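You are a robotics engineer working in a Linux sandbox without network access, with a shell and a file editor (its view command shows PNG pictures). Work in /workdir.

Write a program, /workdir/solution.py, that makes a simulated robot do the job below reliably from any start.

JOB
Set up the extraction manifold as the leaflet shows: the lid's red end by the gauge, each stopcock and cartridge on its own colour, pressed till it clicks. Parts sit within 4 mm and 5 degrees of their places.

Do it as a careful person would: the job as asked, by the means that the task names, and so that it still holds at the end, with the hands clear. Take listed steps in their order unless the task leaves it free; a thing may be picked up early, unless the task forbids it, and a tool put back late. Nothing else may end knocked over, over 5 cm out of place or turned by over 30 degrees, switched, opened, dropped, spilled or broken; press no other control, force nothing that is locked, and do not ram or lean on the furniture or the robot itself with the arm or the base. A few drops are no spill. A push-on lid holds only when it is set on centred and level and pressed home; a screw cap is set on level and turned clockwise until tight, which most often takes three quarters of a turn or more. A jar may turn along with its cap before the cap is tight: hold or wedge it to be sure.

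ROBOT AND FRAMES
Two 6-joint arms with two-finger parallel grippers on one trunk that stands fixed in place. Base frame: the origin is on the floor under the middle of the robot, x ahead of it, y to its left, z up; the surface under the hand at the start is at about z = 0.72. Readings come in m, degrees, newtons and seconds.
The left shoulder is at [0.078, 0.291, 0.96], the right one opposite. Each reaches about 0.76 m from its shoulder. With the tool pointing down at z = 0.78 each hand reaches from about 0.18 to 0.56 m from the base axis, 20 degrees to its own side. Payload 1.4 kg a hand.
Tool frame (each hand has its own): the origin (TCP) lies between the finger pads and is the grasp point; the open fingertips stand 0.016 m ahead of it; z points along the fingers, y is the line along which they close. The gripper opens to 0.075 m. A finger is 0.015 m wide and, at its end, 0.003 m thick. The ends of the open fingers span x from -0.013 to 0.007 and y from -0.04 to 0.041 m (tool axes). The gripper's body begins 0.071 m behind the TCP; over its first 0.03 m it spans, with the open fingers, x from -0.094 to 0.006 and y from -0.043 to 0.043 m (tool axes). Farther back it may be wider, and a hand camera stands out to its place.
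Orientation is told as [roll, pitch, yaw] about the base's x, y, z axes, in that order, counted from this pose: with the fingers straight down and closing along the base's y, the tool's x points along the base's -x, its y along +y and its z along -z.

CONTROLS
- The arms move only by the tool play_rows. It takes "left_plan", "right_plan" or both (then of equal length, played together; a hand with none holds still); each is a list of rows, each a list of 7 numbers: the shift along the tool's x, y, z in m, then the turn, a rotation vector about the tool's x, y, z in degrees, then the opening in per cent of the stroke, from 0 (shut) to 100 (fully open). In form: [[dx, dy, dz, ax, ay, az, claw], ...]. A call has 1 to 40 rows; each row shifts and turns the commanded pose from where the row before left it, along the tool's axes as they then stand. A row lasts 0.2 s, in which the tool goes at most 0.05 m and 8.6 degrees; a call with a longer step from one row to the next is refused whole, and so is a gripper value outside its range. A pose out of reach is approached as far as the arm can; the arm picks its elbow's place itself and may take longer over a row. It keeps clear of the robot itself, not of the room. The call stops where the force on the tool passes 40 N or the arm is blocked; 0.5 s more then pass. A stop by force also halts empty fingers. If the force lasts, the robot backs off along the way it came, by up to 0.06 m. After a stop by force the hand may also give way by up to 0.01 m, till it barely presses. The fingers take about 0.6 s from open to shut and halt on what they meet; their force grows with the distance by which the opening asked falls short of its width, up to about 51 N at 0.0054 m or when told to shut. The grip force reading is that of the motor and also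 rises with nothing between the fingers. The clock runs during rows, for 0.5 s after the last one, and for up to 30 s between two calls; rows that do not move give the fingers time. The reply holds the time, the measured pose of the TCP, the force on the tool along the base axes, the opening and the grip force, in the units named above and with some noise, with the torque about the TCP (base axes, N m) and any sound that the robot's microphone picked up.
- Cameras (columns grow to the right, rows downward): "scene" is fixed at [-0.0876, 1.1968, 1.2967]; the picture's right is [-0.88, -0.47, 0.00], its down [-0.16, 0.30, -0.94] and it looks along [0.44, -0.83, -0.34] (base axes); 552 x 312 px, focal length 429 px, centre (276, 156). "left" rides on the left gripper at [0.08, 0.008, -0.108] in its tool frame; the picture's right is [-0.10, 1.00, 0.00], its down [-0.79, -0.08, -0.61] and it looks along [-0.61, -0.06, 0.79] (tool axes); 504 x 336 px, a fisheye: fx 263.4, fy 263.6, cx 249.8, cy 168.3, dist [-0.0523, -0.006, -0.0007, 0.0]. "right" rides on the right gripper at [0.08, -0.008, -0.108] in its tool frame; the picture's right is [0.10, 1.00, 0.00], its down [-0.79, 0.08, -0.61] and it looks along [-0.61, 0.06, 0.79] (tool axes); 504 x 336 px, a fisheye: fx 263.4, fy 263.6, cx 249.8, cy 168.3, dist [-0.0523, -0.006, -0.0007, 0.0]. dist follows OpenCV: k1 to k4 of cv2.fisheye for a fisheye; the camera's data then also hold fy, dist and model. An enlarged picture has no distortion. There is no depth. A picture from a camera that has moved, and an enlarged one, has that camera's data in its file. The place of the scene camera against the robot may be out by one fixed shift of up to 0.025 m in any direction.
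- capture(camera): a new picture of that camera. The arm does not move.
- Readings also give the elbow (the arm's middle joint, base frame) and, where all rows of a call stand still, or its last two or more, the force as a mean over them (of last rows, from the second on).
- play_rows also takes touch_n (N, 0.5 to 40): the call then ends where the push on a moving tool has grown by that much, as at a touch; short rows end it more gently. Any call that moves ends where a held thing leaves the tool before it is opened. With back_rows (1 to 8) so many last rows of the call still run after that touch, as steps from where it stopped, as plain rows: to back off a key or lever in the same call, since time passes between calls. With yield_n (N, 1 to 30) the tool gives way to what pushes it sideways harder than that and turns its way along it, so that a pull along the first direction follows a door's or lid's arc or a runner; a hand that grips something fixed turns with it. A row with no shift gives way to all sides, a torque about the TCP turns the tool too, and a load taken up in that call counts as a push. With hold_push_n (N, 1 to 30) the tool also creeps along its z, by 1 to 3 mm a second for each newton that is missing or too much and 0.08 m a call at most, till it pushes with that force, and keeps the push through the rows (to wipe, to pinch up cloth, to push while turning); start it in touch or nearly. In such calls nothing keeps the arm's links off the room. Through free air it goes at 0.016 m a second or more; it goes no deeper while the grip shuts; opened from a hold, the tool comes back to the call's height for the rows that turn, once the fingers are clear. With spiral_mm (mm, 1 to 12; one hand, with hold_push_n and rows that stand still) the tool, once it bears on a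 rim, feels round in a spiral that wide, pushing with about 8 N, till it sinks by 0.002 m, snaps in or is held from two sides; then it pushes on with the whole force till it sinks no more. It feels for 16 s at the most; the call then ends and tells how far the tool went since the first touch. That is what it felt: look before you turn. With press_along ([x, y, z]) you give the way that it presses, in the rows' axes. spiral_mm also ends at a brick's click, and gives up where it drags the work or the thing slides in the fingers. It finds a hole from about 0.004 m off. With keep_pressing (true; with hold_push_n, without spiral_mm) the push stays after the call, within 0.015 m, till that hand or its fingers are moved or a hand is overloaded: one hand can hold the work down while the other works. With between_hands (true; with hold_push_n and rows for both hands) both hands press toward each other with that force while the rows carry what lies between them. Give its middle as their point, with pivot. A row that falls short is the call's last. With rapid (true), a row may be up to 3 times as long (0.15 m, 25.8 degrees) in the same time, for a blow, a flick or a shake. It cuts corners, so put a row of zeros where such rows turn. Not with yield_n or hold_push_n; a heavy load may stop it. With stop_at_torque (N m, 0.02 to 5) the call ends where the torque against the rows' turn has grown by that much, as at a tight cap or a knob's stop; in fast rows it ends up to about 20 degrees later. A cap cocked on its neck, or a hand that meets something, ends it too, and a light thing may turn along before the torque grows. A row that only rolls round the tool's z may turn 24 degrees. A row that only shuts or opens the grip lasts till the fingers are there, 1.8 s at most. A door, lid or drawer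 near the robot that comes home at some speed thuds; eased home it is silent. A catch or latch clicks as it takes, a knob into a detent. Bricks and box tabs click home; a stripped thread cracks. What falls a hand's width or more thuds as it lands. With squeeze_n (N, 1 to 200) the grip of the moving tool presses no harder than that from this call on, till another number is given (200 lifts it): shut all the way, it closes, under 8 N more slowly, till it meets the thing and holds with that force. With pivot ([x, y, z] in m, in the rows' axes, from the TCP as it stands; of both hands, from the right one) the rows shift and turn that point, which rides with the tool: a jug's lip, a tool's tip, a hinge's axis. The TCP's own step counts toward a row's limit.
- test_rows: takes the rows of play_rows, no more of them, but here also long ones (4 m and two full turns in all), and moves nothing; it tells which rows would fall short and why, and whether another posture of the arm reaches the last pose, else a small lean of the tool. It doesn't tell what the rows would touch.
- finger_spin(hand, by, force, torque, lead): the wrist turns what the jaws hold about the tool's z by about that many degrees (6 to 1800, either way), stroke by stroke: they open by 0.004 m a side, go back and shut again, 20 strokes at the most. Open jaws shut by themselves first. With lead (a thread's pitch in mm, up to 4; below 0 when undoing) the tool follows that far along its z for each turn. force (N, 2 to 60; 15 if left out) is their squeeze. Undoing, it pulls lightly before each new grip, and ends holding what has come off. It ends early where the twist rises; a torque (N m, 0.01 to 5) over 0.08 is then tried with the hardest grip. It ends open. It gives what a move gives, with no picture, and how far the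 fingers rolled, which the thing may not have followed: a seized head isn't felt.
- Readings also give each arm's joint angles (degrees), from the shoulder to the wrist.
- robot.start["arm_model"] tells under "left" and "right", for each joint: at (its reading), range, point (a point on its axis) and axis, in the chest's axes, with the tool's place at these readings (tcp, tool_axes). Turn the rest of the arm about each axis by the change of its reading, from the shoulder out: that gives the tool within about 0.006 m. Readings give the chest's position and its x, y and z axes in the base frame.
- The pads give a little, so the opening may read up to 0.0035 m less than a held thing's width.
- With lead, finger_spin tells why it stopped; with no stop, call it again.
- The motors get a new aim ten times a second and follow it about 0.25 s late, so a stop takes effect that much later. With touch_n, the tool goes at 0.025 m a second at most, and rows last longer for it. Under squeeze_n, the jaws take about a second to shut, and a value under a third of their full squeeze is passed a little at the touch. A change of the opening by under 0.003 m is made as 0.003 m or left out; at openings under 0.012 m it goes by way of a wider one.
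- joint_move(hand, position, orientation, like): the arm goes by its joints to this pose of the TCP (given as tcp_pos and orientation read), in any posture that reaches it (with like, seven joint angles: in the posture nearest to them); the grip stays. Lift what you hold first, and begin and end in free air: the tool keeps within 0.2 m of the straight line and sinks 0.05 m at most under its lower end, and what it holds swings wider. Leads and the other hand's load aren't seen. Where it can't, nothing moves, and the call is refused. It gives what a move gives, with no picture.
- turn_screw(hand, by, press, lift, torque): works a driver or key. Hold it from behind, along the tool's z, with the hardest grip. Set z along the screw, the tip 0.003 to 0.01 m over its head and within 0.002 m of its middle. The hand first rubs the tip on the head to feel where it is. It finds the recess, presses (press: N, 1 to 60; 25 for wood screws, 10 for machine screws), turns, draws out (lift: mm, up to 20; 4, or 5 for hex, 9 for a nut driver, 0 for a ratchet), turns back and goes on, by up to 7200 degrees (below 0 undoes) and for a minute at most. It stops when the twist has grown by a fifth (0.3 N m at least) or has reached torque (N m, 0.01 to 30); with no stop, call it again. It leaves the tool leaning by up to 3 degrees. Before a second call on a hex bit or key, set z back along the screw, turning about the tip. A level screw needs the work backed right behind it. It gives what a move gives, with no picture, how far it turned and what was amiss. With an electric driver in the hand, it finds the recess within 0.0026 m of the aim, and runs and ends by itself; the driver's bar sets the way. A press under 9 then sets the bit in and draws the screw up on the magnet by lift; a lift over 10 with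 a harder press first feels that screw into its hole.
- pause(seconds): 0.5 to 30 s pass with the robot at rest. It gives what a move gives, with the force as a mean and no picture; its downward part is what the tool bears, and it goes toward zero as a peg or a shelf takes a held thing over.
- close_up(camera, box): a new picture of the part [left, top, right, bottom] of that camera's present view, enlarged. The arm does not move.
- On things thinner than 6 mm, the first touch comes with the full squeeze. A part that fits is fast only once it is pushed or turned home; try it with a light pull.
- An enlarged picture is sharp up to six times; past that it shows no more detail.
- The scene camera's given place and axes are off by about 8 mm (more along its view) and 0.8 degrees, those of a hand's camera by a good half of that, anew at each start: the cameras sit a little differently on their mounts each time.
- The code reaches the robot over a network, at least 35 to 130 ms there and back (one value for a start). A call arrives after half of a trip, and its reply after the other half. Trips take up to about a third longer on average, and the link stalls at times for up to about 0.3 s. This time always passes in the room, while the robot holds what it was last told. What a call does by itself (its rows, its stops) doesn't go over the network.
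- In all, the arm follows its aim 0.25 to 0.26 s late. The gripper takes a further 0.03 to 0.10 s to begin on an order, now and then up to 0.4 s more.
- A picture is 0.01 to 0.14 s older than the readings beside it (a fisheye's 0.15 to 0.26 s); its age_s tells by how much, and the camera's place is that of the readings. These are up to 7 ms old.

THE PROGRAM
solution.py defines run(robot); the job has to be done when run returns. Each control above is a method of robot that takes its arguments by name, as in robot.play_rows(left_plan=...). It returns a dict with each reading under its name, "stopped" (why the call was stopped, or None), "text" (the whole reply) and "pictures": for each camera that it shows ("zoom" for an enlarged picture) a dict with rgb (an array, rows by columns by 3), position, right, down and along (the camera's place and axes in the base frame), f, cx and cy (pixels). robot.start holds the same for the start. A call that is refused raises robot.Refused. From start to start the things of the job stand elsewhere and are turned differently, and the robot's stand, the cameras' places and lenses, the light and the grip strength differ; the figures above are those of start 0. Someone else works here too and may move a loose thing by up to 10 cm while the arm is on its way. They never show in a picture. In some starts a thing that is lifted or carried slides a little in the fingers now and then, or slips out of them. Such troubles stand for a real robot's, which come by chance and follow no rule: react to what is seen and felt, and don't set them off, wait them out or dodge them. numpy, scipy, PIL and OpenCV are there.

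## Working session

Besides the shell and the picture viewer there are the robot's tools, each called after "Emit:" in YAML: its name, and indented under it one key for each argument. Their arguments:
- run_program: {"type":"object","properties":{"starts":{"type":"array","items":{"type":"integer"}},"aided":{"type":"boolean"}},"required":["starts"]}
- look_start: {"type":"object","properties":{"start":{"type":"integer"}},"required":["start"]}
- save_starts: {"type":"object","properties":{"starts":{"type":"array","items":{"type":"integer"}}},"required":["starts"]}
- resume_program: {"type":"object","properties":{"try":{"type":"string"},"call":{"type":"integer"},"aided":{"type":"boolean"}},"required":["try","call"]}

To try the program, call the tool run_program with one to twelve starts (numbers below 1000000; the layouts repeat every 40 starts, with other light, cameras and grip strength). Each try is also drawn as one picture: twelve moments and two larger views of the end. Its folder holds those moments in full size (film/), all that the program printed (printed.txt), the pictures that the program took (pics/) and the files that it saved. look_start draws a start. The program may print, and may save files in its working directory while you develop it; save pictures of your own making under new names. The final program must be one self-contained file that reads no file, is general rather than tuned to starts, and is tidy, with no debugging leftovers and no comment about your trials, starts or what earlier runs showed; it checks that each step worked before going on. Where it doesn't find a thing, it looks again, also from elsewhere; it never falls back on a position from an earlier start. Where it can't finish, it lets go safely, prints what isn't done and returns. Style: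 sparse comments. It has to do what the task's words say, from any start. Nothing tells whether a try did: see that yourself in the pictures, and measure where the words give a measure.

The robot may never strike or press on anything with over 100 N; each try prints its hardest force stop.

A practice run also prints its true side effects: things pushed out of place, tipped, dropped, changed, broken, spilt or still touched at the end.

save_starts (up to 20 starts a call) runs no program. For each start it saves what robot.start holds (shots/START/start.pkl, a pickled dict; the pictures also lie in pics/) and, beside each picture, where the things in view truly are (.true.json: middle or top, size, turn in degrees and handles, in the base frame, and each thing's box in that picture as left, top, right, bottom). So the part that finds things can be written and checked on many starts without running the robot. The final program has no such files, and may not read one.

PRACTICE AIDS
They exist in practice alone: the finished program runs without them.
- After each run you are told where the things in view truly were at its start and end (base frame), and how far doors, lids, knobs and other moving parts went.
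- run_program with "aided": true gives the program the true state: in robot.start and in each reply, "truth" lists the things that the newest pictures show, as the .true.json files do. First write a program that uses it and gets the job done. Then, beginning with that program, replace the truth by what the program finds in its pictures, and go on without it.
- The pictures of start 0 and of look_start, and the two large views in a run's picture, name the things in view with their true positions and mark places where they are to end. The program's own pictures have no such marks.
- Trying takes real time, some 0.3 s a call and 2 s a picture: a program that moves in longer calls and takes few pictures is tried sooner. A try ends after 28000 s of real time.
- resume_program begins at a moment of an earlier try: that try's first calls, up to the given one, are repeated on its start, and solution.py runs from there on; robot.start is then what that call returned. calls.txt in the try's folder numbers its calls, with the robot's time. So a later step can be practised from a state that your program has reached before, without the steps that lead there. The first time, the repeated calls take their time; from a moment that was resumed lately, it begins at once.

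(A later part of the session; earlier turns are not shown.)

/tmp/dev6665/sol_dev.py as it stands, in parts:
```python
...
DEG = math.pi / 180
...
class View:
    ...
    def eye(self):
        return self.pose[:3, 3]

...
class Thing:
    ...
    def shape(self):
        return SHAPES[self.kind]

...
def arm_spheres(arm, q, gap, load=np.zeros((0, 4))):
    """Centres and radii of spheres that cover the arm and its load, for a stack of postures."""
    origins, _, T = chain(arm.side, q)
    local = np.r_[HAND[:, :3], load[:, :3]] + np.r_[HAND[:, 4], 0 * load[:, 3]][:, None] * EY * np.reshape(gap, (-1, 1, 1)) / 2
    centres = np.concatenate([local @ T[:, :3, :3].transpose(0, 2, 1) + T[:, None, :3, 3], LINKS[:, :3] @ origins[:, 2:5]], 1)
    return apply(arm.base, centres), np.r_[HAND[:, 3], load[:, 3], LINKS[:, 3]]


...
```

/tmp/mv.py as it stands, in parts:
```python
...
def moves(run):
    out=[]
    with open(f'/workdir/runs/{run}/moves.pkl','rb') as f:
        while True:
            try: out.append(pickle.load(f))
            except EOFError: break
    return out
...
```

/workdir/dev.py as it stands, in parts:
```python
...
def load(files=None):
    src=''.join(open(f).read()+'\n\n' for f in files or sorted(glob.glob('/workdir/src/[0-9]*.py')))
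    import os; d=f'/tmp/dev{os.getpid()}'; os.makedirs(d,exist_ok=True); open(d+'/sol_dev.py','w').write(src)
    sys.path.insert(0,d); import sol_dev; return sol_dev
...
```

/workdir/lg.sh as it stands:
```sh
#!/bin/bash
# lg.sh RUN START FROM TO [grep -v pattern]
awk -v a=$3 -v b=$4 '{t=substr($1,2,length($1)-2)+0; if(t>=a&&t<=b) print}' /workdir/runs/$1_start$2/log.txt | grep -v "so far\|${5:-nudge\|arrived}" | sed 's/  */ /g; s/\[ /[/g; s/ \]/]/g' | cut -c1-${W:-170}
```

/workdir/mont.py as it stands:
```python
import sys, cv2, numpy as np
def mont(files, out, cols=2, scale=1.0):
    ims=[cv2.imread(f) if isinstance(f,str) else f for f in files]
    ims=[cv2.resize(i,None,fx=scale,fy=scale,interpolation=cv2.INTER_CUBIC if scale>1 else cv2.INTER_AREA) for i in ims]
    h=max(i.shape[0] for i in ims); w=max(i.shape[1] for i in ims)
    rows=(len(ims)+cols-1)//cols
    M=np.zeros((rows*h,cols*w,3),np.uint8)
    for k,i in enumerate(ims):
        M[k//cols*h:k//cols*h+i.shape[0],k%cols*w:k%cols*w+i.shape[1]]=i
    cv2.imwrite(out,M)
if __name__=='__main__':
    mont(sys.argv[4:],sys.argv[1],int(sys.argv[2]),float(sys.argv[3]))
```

```bash
cd /workdir && ./lg.sh 017 0 489 530 "nudge\|xxx" | head -40; cat src/60_space.py | sed -n 1,150p
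```

```text
[489] CHECKPOINT green cartridge call 317 cpu 4 wall 87
[489] == orange stopcock 2 7
[489] leg left 9.669 tilt -180 [7.91 -8.59 20.5] w0.041 to None [0.28 -0.12 0.73]
[489] travel left 22 [40.66 29.33 114.39 31.54 82.88 -46.47]
[498] arrived [-0.11 0.51 -0.17 -0.1 0.03 -0.38]
[498] fit10 spot orange stopcock q0.78 [0.48 -0.81 -0.6] [5.63 0.28 0.04]
[499] fit11 spot orange stopcock q0.78 0.80/205 0.78/221 [1.01 -0.21 -0.08] [0.1 -0.02 -0.01]
[500] aimed 1 [0.05 -0.41] [0.2 0.22 -0.12]
[503] aimed 1 [0.41 -0.74] [0.06 0.07 -0.17]
[506] shut 0.0403 [-1.78 0. -1.94] -0.09045
[508] fit12 hold orange stopcock q0.66 [-1.03 -0.23 2.55] [0.12 -6.49 -4.19]
[508] seat 16.14 None 60 0
[508] travel left 29 [16.59 39.19 128.55 12.47 57.23 82.86]
[515] SAYS the left forearm leant on something, up to 22 N
[515] SAYS stopped in row 29 (left hand): the arm was blocked (forearm on something outside); the commanded pose is now the measured one
[515] anchored left True [-0.06 0.03 -0.08 -0.24 0.12 0.27]
[515] anchored right True [-0.04 -0.22 0.11 -0.14 -0.11 0.04]
[515] TROUBLE the arm was stopped on its way [0.3 0.1 0.74]
[518] seat 10.37 None 60 0
[518] travel left 3 [16.59 39.19 128.55 12.47 57.23 82.86]
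[520] SAYS the left forearm leant on something, up to 6 N
[520] arrived [-0.26 -0.78 -0.07 -0.78 0.49 0.05]
[521] SAYS the left forearm leant on something, up to 19 N
[523] SAYS the left forearm leant on something, up to 21 N
[523] lowered [19.34 -2.89 14.41]
[524] SAYS the left forearm leant on something, up to 21 N
[526] SAYS the left forearm leant on something, up to 29 N
[527] SAYS the left forearm leant on something, up to 20 N
[527] leg right 6.605 tilt 90 [2.59 -9.66 29.] w0.013 to lid [0.47 0.14 0.86]
[527] travel left 17 [0. -22. 112. 75. 90. 0.]
# ---------------------------------------------------------------- keeping clear

def finger_back(z):
    return np.interp(-z, (-0.016, 0.037, 0.052), (-0.009, -0.052, -0.094))


def under_finger(points, margin=0.0):
    """Whether points in the tool frame lie within a finger's outline."""
    x, z = points[..., 0], points[..., 2]
    return (z < 0.016 + margin) & (x < 0.006 + margin) & (x > finger_back(z) - 1.3 * margin)


def hand_spheres():
    """Spheres that cover the shut hand, with a margin that grows away from the tips: x, y, z, radius, jaw."""
    spheres = []
    for z, count in (0.015, 3), (0.011, 3), (0.006, 4), (0, 4), (-0.008, 4), (-0.018, 4), (-0.03, 4), (-0.044, 4):
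        r = np.interp(-z, (-0.015, 0.012, 0.052), (0.001, 0.0033, 0.011))
        spheres += [(x, jaw * r, z, 1.4 * r - 0.0004, jaw) for x in np.linspace(finger_back(z) + r, 0.006 - r, count) for jaw in (1, -1)]
    spheres += [(x, y, -0.068, 0.022, 0) for x in (-0.08, -0.056, -0.032, -0.008) for y in (-0.028, 0, 0.028)]
    spheres += [(-0.044, 0, z, 0.04, 0) for z in (-0.105, -0.135)]
    return np.array(spheres + [(0.02, 0, -0.118, 0.015, 0), (0.045, 0, -0.118, 0.015, 0), (0.08, 0, -0.112, 0.032, 0)])


HAND = hand_spheres()
LINKS = np.array([(0, 0, 1, 0.048), (0, 1, 0, 0.048), (0.25, 0.75, 0, 0.045), (0.5, 0.5, 0, 0.045), (0.8, 0.2, 0, 0.05)])
BODY = Solids.join([box(DARK, 260, 760, 0, 1000, -10), box(DARK, 352, 870, 795, 852), box(DARK, 200, 300, 0, 1500, -60)])


def arm_spheres(arm, q, gap, load=np.zeros((0, 4))):
    """Centres and radii of spheres that cover the arm and its load, for a stack of postures."""
    origins, _, T = chain(arm.side, q)
    local = np.r_[HAND[:, :3], load[:, :3]] + np.r_[HAND[:, 4], 0 * load[:, 3]][:, None] * EY * np.reshape(gap, (-1, 1, 1)) / 2
    centres = np.concatenate([local @ T[:, :3, :3].transpose(0, 2, 1) + T[:, None, :3, 3], LINKS[:, :3] @ origins[:, 2:5]], 1)
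    return apply(arm.base, centres), np.r_[HAND[:, 3], load[:, 3], LINKS[:, 3]]


def load_spheres(thing, grasp):
    """Spheres that cover a held thing, in the tool frame."""
    length, width, height = EXTENT[thing.kind]
    if thing.kind in LYING:
        points = [(0, 0, z, width / 2 + 0.002) for z in np.arange(width / 2, height, 0.01)]
    else:
        points = [(x, y, 0.012, 0.014) for x in np.linspace(-1, 1, 11) * (length / 2 - 0.01) for y in np.array([-1, 0, 1]) * (width / 2 - 0.01)]
    points = np.array(points)
    return np.c_[apply(inv(grasp), points[:, :3]), points[:, 3]]


def load_of(arm):
    return load_spheres(arm.held, arm.grasp) if arm.held else np.zeros((0, 4))


def arm_solids(arm, q):
    """An arm in this posture as something to be kept well away from."""
    centres, radii = arm_spheres(arm, q[None], arm.gap)
    big = radii > 0.03
    return [solid(DARK, arm.fk(q) @ pose(None, (-0.04, 0, -0.035)), (65, 70, 60), False)] + [
        tube(DARK, r, z - r, z + r, x=x, y=y) for (x, y, z), r in zip(1000 * centres[0, big], 1000 * radii[big] + 20)]


def self_slack(arm, q):
    """How far the hand's camera stays from its own forearm."""
    origins, _, T = chain(arm.side, q)
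    camera = T[..., :3, 3] + T[..., :3, :3] @ HAND[-1, :3]
    return norm(LINKS[1:, :3] @ origins[..., 2:5, :] - camera[..., None, :]).min(-1) - 0.08


def reachable(arm, T):
    """Joint angles for tool poses, and a slack that is negative where they can't be used."""
    q, slack = arm.ik(T)
    return q, np.minimum(slack - 3 * DEG, 5 * self_slack(arm, q))


def posts_under(points):
    """Columns that stand in for whatever these landmarks are on."""
    tops = {}
    for x, y, z in 1000 * points:
        cell = round(x / 30), round(y / 30)
        tops[cell] = max(z, tops.get(cell, 0))
    return [tube(DARK, 24, 700, z + 10, x=30 * i, y=30 * j) for (i, j), z in tops.items()]


class Space:
    def __init__(self, groups):
        self.solids = Solids.join(groups)

    def clearance(self, centres, radii, cap=0.02):
        """For each set of spheres, the least distance to a solid, up to the cap."""
        P = centres.reshape(-1, 3).astype(np.float32)
        r = np.tile(radii, len(centres)).astype(np.float32)
        low, high = (P - r[:, None] - cap).T.copy(), (P + r[:, None] + cap).T.copy()
        gaps = np.full(len(P), cap, np.float32)
        for T, size, rounded in zip(self.solids.pose, self.solids.size, self.solids.round):
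            size = np.array([size[:2].max(), size[:2].max(), size[2]]) if rounded else size
            least, most = T[:3, 3] - abs(T[:3, :3]) @ size, T[:3, 3] + abs(T[:3, :3]) @ size
            near = np.flatnonzero((low[2] < most[2]) & (low[0] < most[0]) & (high[0] > least[0]) & (low[1] < most[1]) & (high[1] > least[1]))
            if len(near):
                local = (P[near] - T[:3, 3]) @ T[:3, :3]
                out = np.c_[norm(local[:, :2]), abs(local[:, 2])] - size[1:] if rounded else abs(local) - size
                gaps[near] = np.minimum(gaps[near], norm(np.maximum(out, 0)) + np.minimum(out.max(1), 0) - r[near])
        return gaps.reshape(centres.shape[:2]).min(1)


def headroom(centres, radii):
    return (centres[..., 2] - radii).min(-1) - TABLE


def raised(arm, q):
    """This posture, and others that hold the hand higher."""
    T = arm.fk(q)
    inward = unit((shoulder(arm.side) - T[:3, 3]) * (1, 1, 0))
    shifts = np.array([h * (EZ + r * inward) for h in (0.03, 0.06, 0.1, 0.15, 0.2) for r in (0, 0.7)])
    above, slack = reachable(arm, shifted(T, shifts))
    swung = q - np.outer((7, 14, 22, 32), (0, DEG, 0, 0, 0, 0))
    return np.r_[[q], above[(slack > 0) & (abs(above - q).max(1) < 1)], swung]


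def span(a, b):
    """Roughly the farthest that any part of the arm goes between two postures."""
    return norm((b - a) * (0.55, 0.5, 0.4, 0.25, 0.2, 0.15))


def clear_path(arm, start, goal, space, gap, load):
    """Postures to pass on the way to the goal, clear of what is known and above what may have been moved."""
    def measure(q):
        centres, radii = arm_spheres(arm, q, gap, load)
        height = headroom(centres, radii)
        return np.minimum(space.clearance(centres, radii, 0.03), height), height, arm.fk(q)[:, :3, 3]

    def shortfall(a, b):
        q = np.linspace(a, b, int(span(a, b) / 0.02) + 2)
        room, height, tcp = measure(q)
        away = tcp[:, None] - end_tcp
        wanted = np.minimum((end_room - 0.003 + 0.15 * norm(away)).min(1), 0.025)
        high = np.minimum((end_height - 0.01 + 1.5 * np.maximum(norm(away[..., :2]) - 0.04, 0)).min(1), 0.135)
        return max((wanted - room).max(), 0.1 * (high - height).max(), -self_slack(arm, q).min(), 0)

    end_room, end_height, end_tcp = measure(np.array([start, goal]))
    ups = [(q, shortfall(start, q)) for q in raised(arm, start)]
    downs = [(q, shortfall(goal, q)) for q in raised(arm, goal)]
    ways = sorted(((span(start, a) + span(a, b) + span(b, goal) + 100 * max(up, down), a, b, max(up, down))
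                   for (a, up), (b, down) in product(ups, downs)), key=lambda way: way[0])
    least, path = 0.012, None
    for _, a, b, short in ways:
        if short < least:
            short = max(short, shortfall(a, b))
            if short < least:
                least, path = short - 0.001, [a, b, goal]
    return path
```

View /workdir/runs/017_start0/film.png

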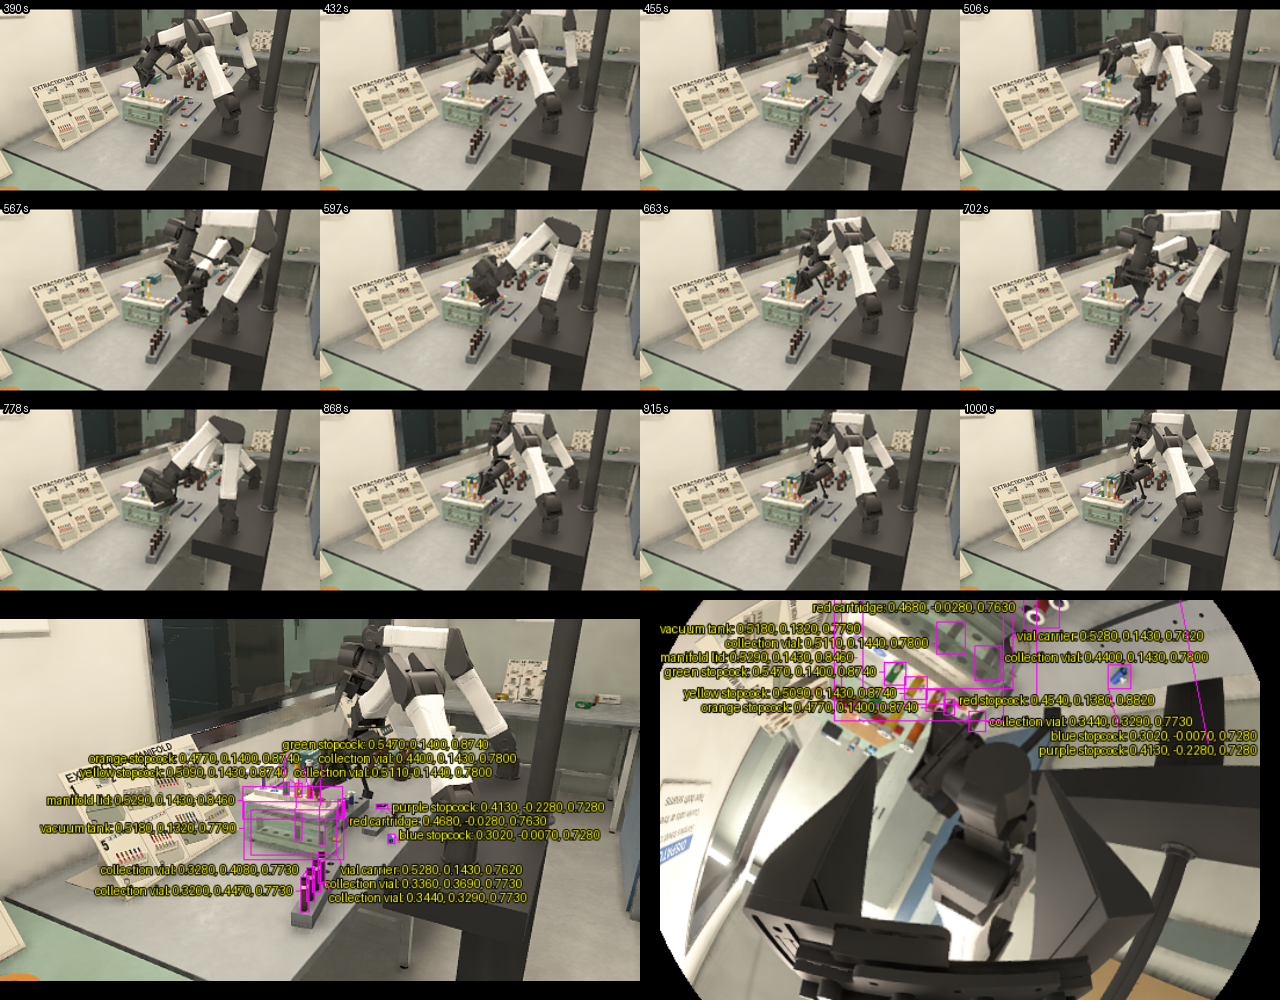

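```bash
cd /workdir && cat dev.py | head -90; ls runs/017_start0/film runs/017_start0/pics | head -30
```

```text
import sys,glob,pickle,types,time,json
import numpy as np
np.set_printoptions(precision=3,suppress=True,linewidth=200)
def load(files=None):
    src=''.join(open(f).read()+'\n\n' for f in files or sorted(glob.glob('/workdir/src/[0-9]*.py')))
    import os; d=f'/tmp/dev{os.getpid()}'; os.makedirs(d,exist_ok=True); open(d+'/sol_dev.py','w').write(src)
    sys.path.insert(0,d); import sol_dev; return sol_dev
S=load(); globals().update({k:v for k,v in vars(S).items() if not k.startswith('__')})
from mont import mont
def survey(s,run='009'):
    log,start=pickle.load(open(f'/workdir/runs/{run}_start{s}/survey.pkl','rb'))
    robot=types.SimpleNamespace(start=start)
    A={sd:Arm(robot,sd) for sd in SIDES}
    V=[View(start['pictures'][sd],A[sd]) for sd in SIDES]
    for l in log:
        a=A[l['side']]; a.motor,a.way,a.gap=l['motor'],l['way'],l['gap']; V.append(View(l['pic'],a))
    return A,V
def show(ims,name,cols=2,scale=1.0): mont([np.ascontiguousarray(i[...,::-1]) if i.ndim==3 else cv2.cvtColor(i,cv2.COLOR_GRAY2BGR) for i in ims],f'/workdir/v/{name}.png',cols,scale)
def calibrated(s,run='009',extra=None):
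    A,V=survey(s,run)
    Z=[]
    if extra:
        for l in pickle.load(open(f'/workdir/runs/{extra}_start{s}/log.pkl','rb')):
            a=A[l['side']]; a.read(l['r']); a.way=np.sign(l['qc']-a.motor)*0.7
            Z+=[View(z,a) for z in l['zooms']]; 
            V.append(View(l['pic'],a)); V[-1].zooms=Z[len(Z)-len(l['zooms']):]
    pts=calibrate(list(A.values()),V)
    for v in V:
        for z in getattr(v,'zooms',[]): z.place(v.q-v.motor-v.arm.wind(v.motor,v.way))
    for a in A.values(): a.cast=bench_cast([v for v in V if v.arm is a])
    return (A,V,pts,Z) if extra else (A,V,pts)
def draw(view,things,others=(),scale=1,crop=None,reach=.002):
    im=cv2.resize(view.rgb,None,fx=scale,fy=scale,interpolation=cv2.INTER_CUBIC); allp=[]
    m=cv2.resize(view.mask,None,fx=scale,fy=scale,interpolation=cv2.INTER_NEAREST); cv2.drawContours(im,cv2.findContours(m,1,1)[0],-1,(0,120,255),1)
    for o in outlines_of(list(things),view,list(others),reach):
        allp.append(o.pixels)
        for p,s in zip(o.pixels,o.scores()):
            cv2.circle(im,np.round(((p+.5)*scale-.5)*8).astype(int),6,(0,255,255) if s>.3 else (255,0,255),-1,cv2.LINE_AA,3)
    if crop:
        if not allp: return None
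        p=np.concatenate(allp)*scale; c=(p.min(0)+p.max(0))/2
        im=cv2.getRectSubPix(im,(crop,crop),tuple(np.round(c)))
    return im
def ortho(v,T,w,h,res):
    X,Y=np.meshgrid(np.arange(-w,w,res),np.arange(h,-h,-res)); return sample(v.rgb,v.project(apply(T,np.stack([X,Y,0*X],-1))))
def bench(s,fresh=False):
    import os
    f=f'/workdir/cache/bench{s}.pkl'; os.makedirs('/workdir/cache',exist_ok=True)
    A,V=survey(s); B=Bench.__new__(Bench); B.robot=None; B.arms=list(A.values()); B.things=[]; B.posts=[]; B.arms[0].other,B.arms[1].other=B.arms[::-1]
    if fresh or not os.path.exists(f):
        B.interpret(V); pickle.dump((B.things,B.posts,[(a.offset,a.mount,a.base,a.cast) for a in B.arms]),open(f,'wb'))
    B.things,B.posts,ar=pickle.load(open(f,'rb'))
    B.marks=np.array([p.pose[0,:3,3]+(p.size[0,2]-.01)*EZ for p in B.posts]).reshape(-1,3)
    for a,x in zip(B.arms,ar): a.offset,a.mount,a.base,a.cast=x
    for v in V: v.place()
    B.views=V
    return B
def fits(run):
    out={}
    with open(f'/workdir/runs/{run}/fits.pkl','rb') as f:
        while True:
            try: d=pickle.load(f)
            except EOFError: return out
            out[d['n']]=d
def case(d):
    V=[]
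    for w in d['views']:
        v=View.__new__(View); v.rgb=cv2.imdecode(w['png'],1); v.lens=Lens.__new__(Lens); v.lens.__dict__.update(w['lens'])
        a=v.arm=Arm.__new__(Arm); a.__dict__.update({k:w[k] for k in('side','mount','cast','base','offset')})
        v.__dict__.update({k:w[k] for k in('motor','way','gap','q','pose')}); v.other_arm=w.get('other_arm',(np.zeros((0,3)),np.zeros(0))); V.append(v)
    mk=lambda t:Thing(**{k:x for k,x in t.items() if k in Thing.__dataclass_fields__})
    th=d['thing']
    return ([mk(t) for t in th] if isinstance(th,list) else mk(th)),V,[mk(t) for t in d['others']]
runs/017_start0/film:
00_390s.png
01_432s.png
02_455s.png
03_506s.png
04_567s.png
05_597s.png
06_663s.png
07_702s.png
08_778s.png
09_868s.png
10_915s.png
11_1000s.png

runs/017_start0/pics:
300_zoom.json
300_zoom.png
302_zoom.json
302_zoom.png
311_zoom.json
311_zoom.png
314_zoom.json
314_zoom.png
315_zoom.json
315_zoom.png
320_zoom.json
320_zoom.png
321_zoom.json
321_zoom.png
333_zoom.json
```

```bash
cd /workdir && cat > t65.py <<'EOF'
from dev import *
import json
c=json.load(open('start0/pics/000_scene.json'))
P=np.array(c['position']); R=np.array([c['right'],c['down'],c['along']])
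mv=[]
with open('runs/017_start0/moves.pkl','rb') as f:
    while True:
        try: mv.append(pickle.load(f))
        except EOFError: break
ims=[]
for name in ['03_506s','01_432s','09_868s','04_567s']:
    t=int(name[3:-1]); im=cv2.imread(f'runs/017_start0/film/{name}.png'); k=4*552/im.shape[1]
    im=cv2.resize(im,None,fx=k,fy=k,interpolation=cv2.INTER_CUBIC); raw=im.copy()
    m=min([m for m in mv if m['side']=='left'],key=lambda m:abs(m['t']-t)); print(name,m['t'],m['motor']/DEG)
    a=types.SimpleNamespace(side='left',base=np.eye(4))
    C,r=arm_spheres(a,m['motor'][None],m['gap']); L=(C[0]-P)@R.T
    for l,rr in zip(L,r):
        if rr>0.012: cv2.circle(im,tuple(int(v) for v in 4*(l[:2]/l[2]*c['f']+(c['cx'],c['cy']))),int(4*rr/l[2]*c['f']),(0,255,255),1,cv2.LINE_AA)
    l=L[-5]; ctr=4*(l[:2]/l[2]*c['f']+(c['cx'],c['cy']))
    ims+=[cv2.getRectSubPix(x,(480,560),tuple(ctr)) for x in (raw,im)]
mont(ims,'v/b.png',4,0.8)
EOF
python3 t65.py
```

```text
03_506s 506.2 [ 39.98  36.6  115.97  20.68  83.41 -49.1 ]
01_432s 432.4 [ 38.35  43.59  68.02  67.82 132.59 -91.7 ]
09_868s 867.9 [ 40.3   40.1   80.89  73.1  149.6  107.  ]
04_567s 578.0 [ -8.58 -12.11 148.31  -2.59  51.79  75.2 ]
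```

View /workdir/v/b.png

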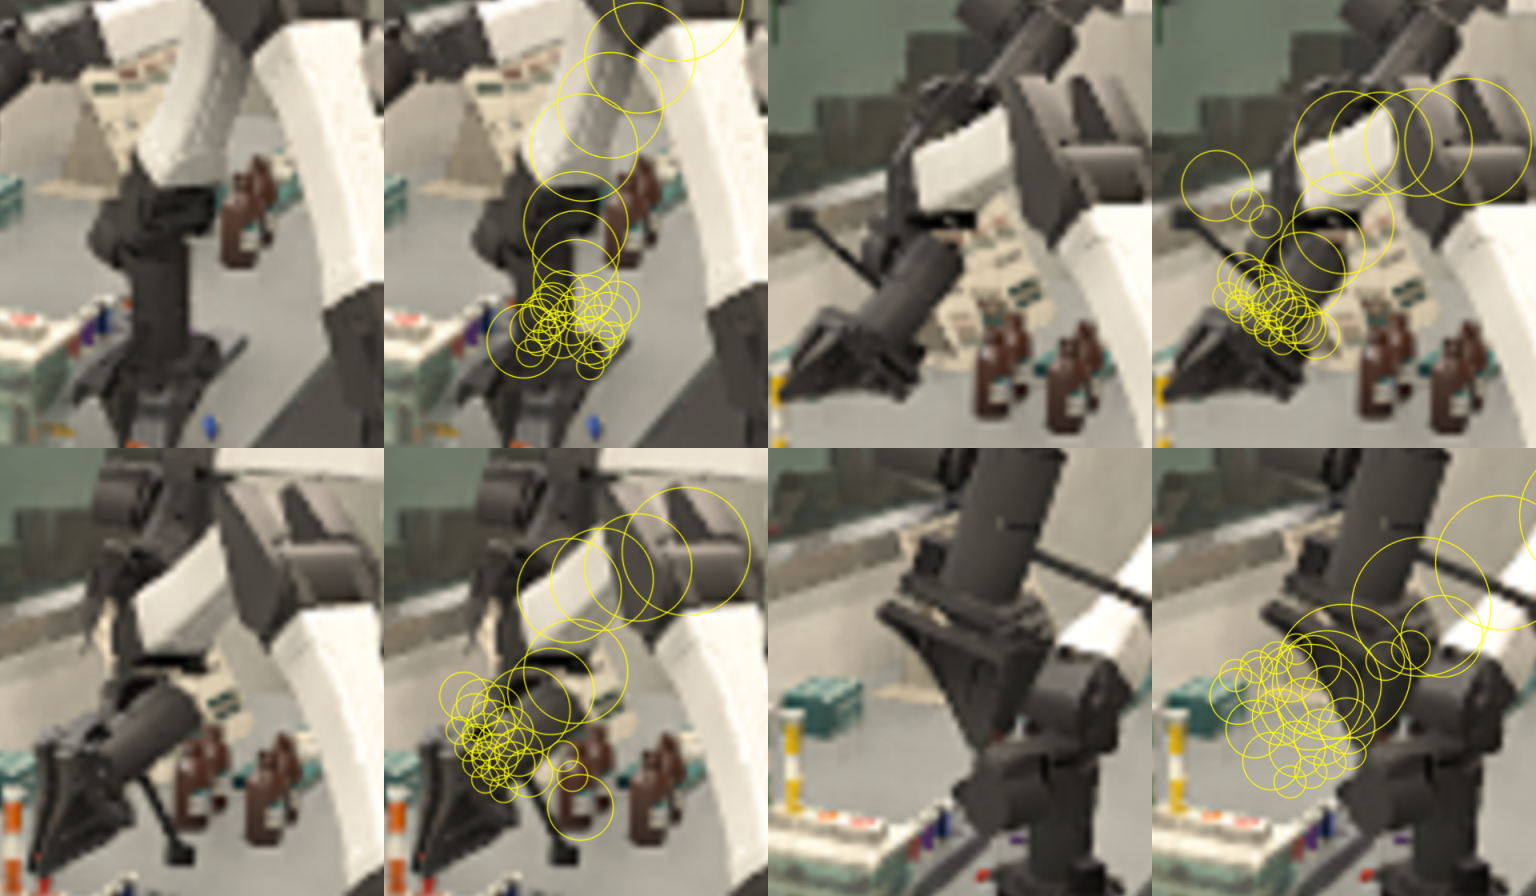

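```bash
cd /workdir && R=runs/017_start0; python3 mont.py v/b.png 4 0.75 $R/f019_sight0.jpg $R/f019_sight1.jpg $R/f020_sight0.jpg $R/f020_sight1.jpg $R/f038_sight0.jpg $R/f038_sight1.jpg $R/f039_sight0.jpg $R/f039_sight1.jpg $R/f040_spot0.jpg $R/f041_spot1.jpg $R/f042_hold0.jpg $R/f043_sight0.jpg; ./lg.sh 017 0 567 598 "nudge\|arrived" | grep -v aimed; ./lg.sh 017 0 769 860 "arrived"
```

```text
[567] fit17 hold orange stopcock q0.72 [1.84 -1.27 0.09] [-5.03 5.58 0.01]
[567] seat 0.2663 lid -97.5 0
[567] travel right 29 [33.07 52.12 90.58 -50.6 32.01 -1.83]
[574] watch left 0.3696
[574] travel left 15 [-8.89 -11.78 148.49 -1.32 51.05 77.25]
[578] fit18 sight orange stopcock q0.58 0.58/167 0.60/144 [-0.24 2.19 0.84] [0.25 -0.48 -1.4]
[578] fit18 sight lid q0.71 0.66/493 0.92/138 [1.02 0.36 -3.71] [-1.06 -0.13 -0.68]
[584] fit19 sight orange stopcock q0.65 0.61/156 0.70/161 [0.18 -1.9 -0.63] [-0.01 -0.21 -0.52]
[584] fit19 sight lid q0.73 0.66/475 0.92/199 [-0.95 -2.09 0.14] [-0.15 -0.08 -0.15]
[590] dipped [-0.36 -0.96 -6.54]
[591] PECK stopcock lid 0 [-0.96 -0.32 -9.72]
[593] lowered [-0.36 0.28 -0.01]
[597] fit20 sight orange stopcock q0.28 0.03/185 0.68/119 [-0.36 -0.56 1.95] [0.33 0.03 -2.34]
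[597] fit20 sight lid q0.67 0.57/514 0.89/253 [0.38 -8.14 -1.98] [-0.85 0.13 0.56]
[597] TROUBLE the orange stopcock is not where it was [0.47 0.14 0.88]
[769] fit36 hold red stopcock q0.81 [-0.76 -0.77 2.] [-0.75 -12.06 -0.08]
[769] seat 0.1778 lid -67.5 0
[769] travel right 25 [38.17 43.33 111.23 -64.71 50.56 0.3]
[775] watch left 0.3931
[775] travel left 12 [-16.5 -2.1 136.65 20.02 37.47 50.97]
[778] fit37 sight red stopcock q0.55 0.56/175 0.56/139 [0.23 2.59 0.96] [-1.18 -0.53 0.02]
[778] fit37 sight lid q0.58 0.48/395 0.91/126 [0.7 3.39 -4.12] [-0.91 -0.07 -0.69]
[778] nudge [-0.24 1.93] [0.45 -0.02 -0.31] by [0.35 0. 0. -0.22 0.76 0.]
[780] nudge [-0.2 0.71] [0.44 0.01 -0.11] by [0. 0. 0. -0.89 0. 0.58]
[781] nudge [-0.86 0.15] [0.09 0.2 0.12] by [0. 0. 0. 0. 0. 0.61]
[782] aimed 3 [-0.06 -0.09] [-0.05 -0.38 0.12]
[782] fit38 sight red stopcock q0.66 0.69/157 0.64/120 [-0.15 -1.4 -0.6] [-0.07 0.12 0.29]
[782] fit38 sight lid q0.73 0.63/329 0.94/170 [-0.69 -0.87 0.07] [-0.32 -0.11 0.39]
[782] nudge [-0.61 -0.14] [-0.34 -0.58 0.52] by [0. 0. 0. 0.37 -0.48 -0.8]
[784] nudge [0.6 -0.9] [-0.08 -0.04 0.09] by [0. 0. 0. 1. 0. -0.89]
[785] nudge [1.32 -0.4] [0.63 0.55 -0.43] by [0. 0. 0. 0.14 0.47 0.]
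[786] nudge [-0.44 -0.01] [0.69 0.61 0.07] by [0. 0. 0. 0.09 0. 0.29]
[787] nudge [-1.02 0.13] [0.71 0.48 0.35] by [0. 0. 0. 0.08 0. 0.7]
[788] aimed 5 [0.74 -0.05] [0.62 -0.77 0.31]
[790] dipped [-1. -0.07 -1.53]
[791] PECK stopcock lid 0 [-1.6 0.67 -9.34]
[792] lowered [-0.41 0.54 0.45]
[797] fit39 sight red stopcock q0.45 0.58/173 0.31/143 [-1.47 -7.96 -1.06] [0.79 1.32 -0.28]
[797] fit39 sight lid q0.58 0.49/264 0.66/317 [-2.12 -6.88 -1.52] [0.01 0.02 0.67]
[797] SEATED red stopcock [-0.14 0.23 0.43] [-0.89 1.24 -0.92]
[797] leg left 0.9014 tilt 62 [-8.73 -8.73 39.4] w0.013 to lid [0.43 0.14 0.86]
[797] travel right 19 [25. -22. 112. 75. 90. 0.]
[803] travel left 16 [22.82 -6.91 141.65 -16.19 90.38 2.]
[807] fit40 spot red stopcock q0.52 [0.13 3.51 -3.31] [1.58 1.44 -0.66]
[808] fit41 spot red stopcock q0.53 0.58/189 0.48/180 [-0.98 0.71 0.51] [0.69 1.31 -0.09]
[808] aimed 0 [-0.82 0.12] [0.27 0.43 -0.31]
[810] nudge [-5. 1.82] [0.5 1.19 -0.25] by [0. 0. 0. 2.09 -0.13 -0.15]
[811] nudge [-5.31 2.07] [0.3 1.37 0.09] by [0. 0. 0. 2.24 0. 0.25]
[812] aimed 2 [-5.07 2.4] [0.29 1.37 0.31]
[817] shut 0.0118 [-3.17 -0. -14.07] 1.74
[819] fit42 hold red stopcock q0.39 [1. 0.14 -0.33] [-2.89 -3.28 -12.53]
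[819] seat 0.5712 lid 0 0
[819] travel left 20 [41.53 27.61 98.81 47.34 151.93 85.44]
[824] watch right -0.2821
[824] travel right 20 [13.12 18.61 112.39 17.37 29.91 -113.66]
[829] fit43 sight red stopcock q0.54 0.66/77 0.47/102 [1.98 2.31 -0.27] [3.36 -3.53 -13.09]
[829] fit43 sight lid q0.40 0.44/434 0.32/193 [4.84 -6.53 -0.17] [-0.33 0.15 0.9]
[829] seat 0.8604 lid 0 0
[829] travel right 20 [25. -22. 112. 75. 90. 0.]
[834] travel left 4 [40.27 39.01 78.42 76.54 146.32 108.12]
[836] watch right -0.4248
[836] travel right 20 [13.93 18.35 113.19 15.67 30.34 -112.3]
[841] fit44 sight red stopcock q0.54 0.63/110 0.48/119 [-2.25 -3.69 0.34] [0.53 0.51 -1.58]
[841] fit44 sight lid q0.57 0.62/313 0.53/356 [-1.04 3.46 -3.55] [1.39 -0.08 0.59]
[841] seat 1.712 lid 0 0
[841] travel right 20 [25. -22. 112. 75. 90. 0.]
[846] travel left 3 [39.83 40.82 77.07 79.17 146.88 111.7]
[847] watch right -0.4044
[847] travel right 16 [9.02 35.5 53.27 84.95 42.98 -110.84]
[852] fit45 sight red stopcock q0.48 0.55/74 0.45/115 [2.56 4.49 -0.37] [-0.91 0.12 1.74]
[852] fit45 sight lid q0.59 0.61/457 0.59/314 [2.84 4.29 -0.77] [0.45 -0.19 -0.98]
[852] nudge [-3.7 4.04] [2.89 1.23 -2.49] by [0. 0. 0. 0.42 0.57 -3.2]
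[853] nudge [-4.42 3.1] [1.51 -0.16 -0.91] by [0. 0. 0. 1.3 -0.14 0.]
[854] nudge [-4.61 2.75] [1.25 -0.39 -0.65] by [0. 0. 0. 1.28 -0.29 0.]
[855] nudge [-4.65 2.94] [1.23 -0.46 -0.59] by [0. 0. 0. 1.32 -0.24 0.]
[856] nudge [-4.71 2.94] [1.24 -0.45 -0.59] by [0. 0. 0. 1.33 -0.26 0.]
[858] aimed 5 [-4.74 3.08] [1.33 -0.5 -0.59]
[858] dipped [6.42 -2.54 -0.94]
[860] PECK stopcock lid 0 [7.12 -1.62 -2.59]
```

View /workdir/v/b.png

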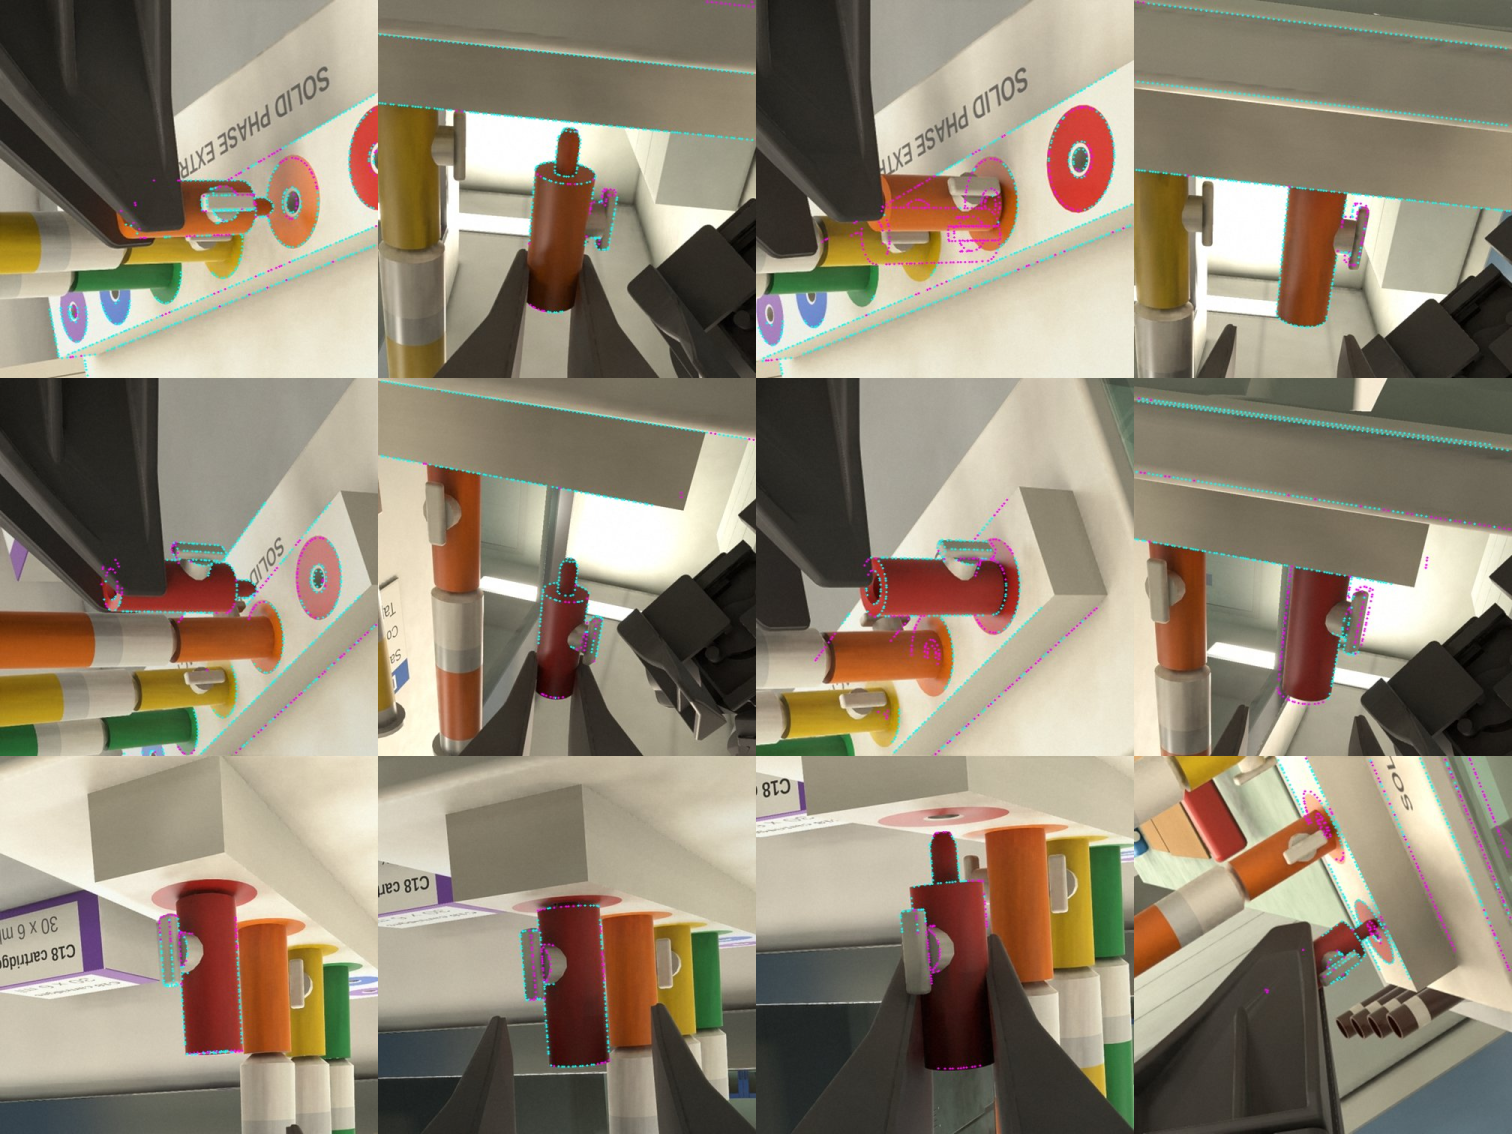

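```bash
cd /workdir && cat mv.py; python3 mv.py 017_start0 806 820; python3 mv.py 017_start0 850 861
```

```text
import sys,pickle; sys.path.insert(0,'/workdir')
from dev import *
def moves(run):
    out=[]
    with open(f'/workdir/runs/{run}/moves.pkl','rb') as f:
        while True:
            try: out.append(pickle.load(f))
            except EOFError: break
    return out
if __name__=='__main__':
    for m in moves(sys.argv[1]):
        if float(sys.argv[2])<=m['t']<=float(sys.argv[3]):
            s=m['side']; T=fk(s,m['motor']); A=fk(s,m['aim'])
            last=m['aims'][-1] if 'aims' in m else m['aim']
            print(f"{m['t']:.1f} {s[0]} {m.get('who','')[:6]:6} n{len(m.get('aims',[]))} tcp",np.round(1000*T[:3,3],1),"q",np.round(m['motor']/DEG,1),"lag",np.round((last-m['motor'])/DEG,1),"F",np.round(m['force'],0),m['gap'],(m['stopped'] or '')[:10])
806.9 l        n0 tcp [428.7 144.1 929.9] q [ 23.3  -4.4 143.5 -22.3  90.8  -0.5] lag [ 0.1 -3.4 -1.4  3.8  0.7 -0.6] F [ 4. -1.  0.] 0.0307 
808.4 l follow n3 tcp [431.5 143.2 901.6] q [ 23.6   1.2 143.6 -25.3  91.5  -1.1] lag [ 0.2 -2.1 -2.3  3.7  0.5 -0.7] F [-2.  2.  1.] 0.0307 
810.0 l follow n2 tcp [435.1 141.7 898.8] q [ 23.6   2.6 143.6 -27.3  91.5  -1.2] lag [ 0.  -2.2 -1.4  3.9  0.2 -0.3] F [0. 1. 3.] 0.0307 
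811.0 l nudge  n2 tcp [435.2 140.9 898.6] q [ 23.6   2.7 143.6 -27.5  91.1  -1.6] lag [ 0.  -2.3 -1.4  4.2 -0.9 -0.4] F [-1.  1.  2.] 0.0307 
812.1 l nudge  n2 tcp [434.8 140.4 898.2] q [ 23.6   2.7 143.7 -27.5  90.9  -1.4] lag [ 0.1 -2.4 -1.4  4.1 -0.7  0.8] F [-1.  0.  3.] 0.0307 
813.1 l follow n2 tcp [439.6 138.7 896.3] q [ 23.5   4.3 143.7 -30.2  90.9  -1.3] lag [ 0.  -2.3 -0.8  3.4 -0.4  0.2] F [0. 0. 3.] 0.0307 
814.1 l nudge  n2 tcp [439.8 138.6 891.1] q [ 23.5   5.3 143.8 -30.8  90.9  -1.3] lag [ 0.  -2.5 -0.8  4.  -0.4  0.2] F [ 0. -0.  4.] 0.0307 
815.2 l nudge  n2 tcp [439.8 138.7 890. ] q [ 23.5   5.5 143.8 -31.   90.9  -1.3] lag [ 0.  -2.5 -0.9  4.2 -0.4  0.2] F [ 1. -0.  3.] 0.0307 
817.2 l grip   n6 tcp [439.9 139.1 889.9] q [ 23.4   5.5 143.8 -31.   90.8  -1.3] lag [ 0.1 -2.5 -0.9  4.2 -0.3  0.2] F [-1. -0.  2.] 0.0118 
818.8 l follow n5 tcp [439.9 139.3 900.3] q [ 23.4   3.4 142.3 -26.8  90.9  -1.3] lag [-0.  -3.7 -3.   5.7 -0.4  0. ] F [-0.  0. -4.] 0.0118 
851.6 r        n0 tcp [ 499.4 -138.6 1031.6] q [   8.3   35.6   52.3   85.4   42.1 -112.3] lag [-0.3  0.6 -0.3  0.2 -0.8 -0.7] F [-8.  2. -3.] 0.075 
853.3 l nudge  n2 tcp [442.8 136.1 895.1] q [ 39.8  41.5  78.   75.3 148.3 106.1] lag [-0.3  0.1 -2.5  2.3  0.7 -1.1] F [-5.  4.  2.] 0.0118 
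854.4 l nudge  n2 tcp [442.8 136.1 894.7] q [ 39.8  41.6  78.   75.2 148.2 105.6] lag [-0.3  0.1 -2.5  2.8 -1.4 -0.6] F [-5.  5.  1.] 0.0118 
855.4 l nudge  n2 tcp [442.8 135.9 894.8] q [ 39.8  41.6  77.9  75.2 148.2 105.5] lag [-0.3  0.1 -2.4  2.6 -1.7 -0.5] F [-4.  4.  1.] 0.0118 
856.4 l nudge  n2 tcp [442.9 135.9 894.8] q [ 39.8  41.6  77.9  75.2 148.2 105.5] lag [-0.3  0.1 -2.4  2.7 -1.9 -0.5] F [-3.  2.  2.] 0.0118 
857.5 l nudge  n2 tcp [443.  135.8 894.7] q [ 39.8  41.6  77.9  75.1 148.1 105.4] lag [-0.3  0.1 -2.4  2.8 -1.8 -0.4] F [-3.  1.  3.] 0.0118 
858.5 l follow n2 tcp [444.3 136.  893.6] q [ 39.8  41.9  78.   74.8 148.8 105.4] lag [-0.3  1.8 -0.8  1.  -1.6 -0.3] F [-2.  0.  9.] 0.0118 
859.9 l press  n4 tcp [444.7 135.7 891.4] q [ 40.4  42.2  79.   73.7 150.8 104.7] lag [-1.   3.   1.3 -2.2 -6.6 -0. ] F [-3. -2. 16.] 0.0118 
```

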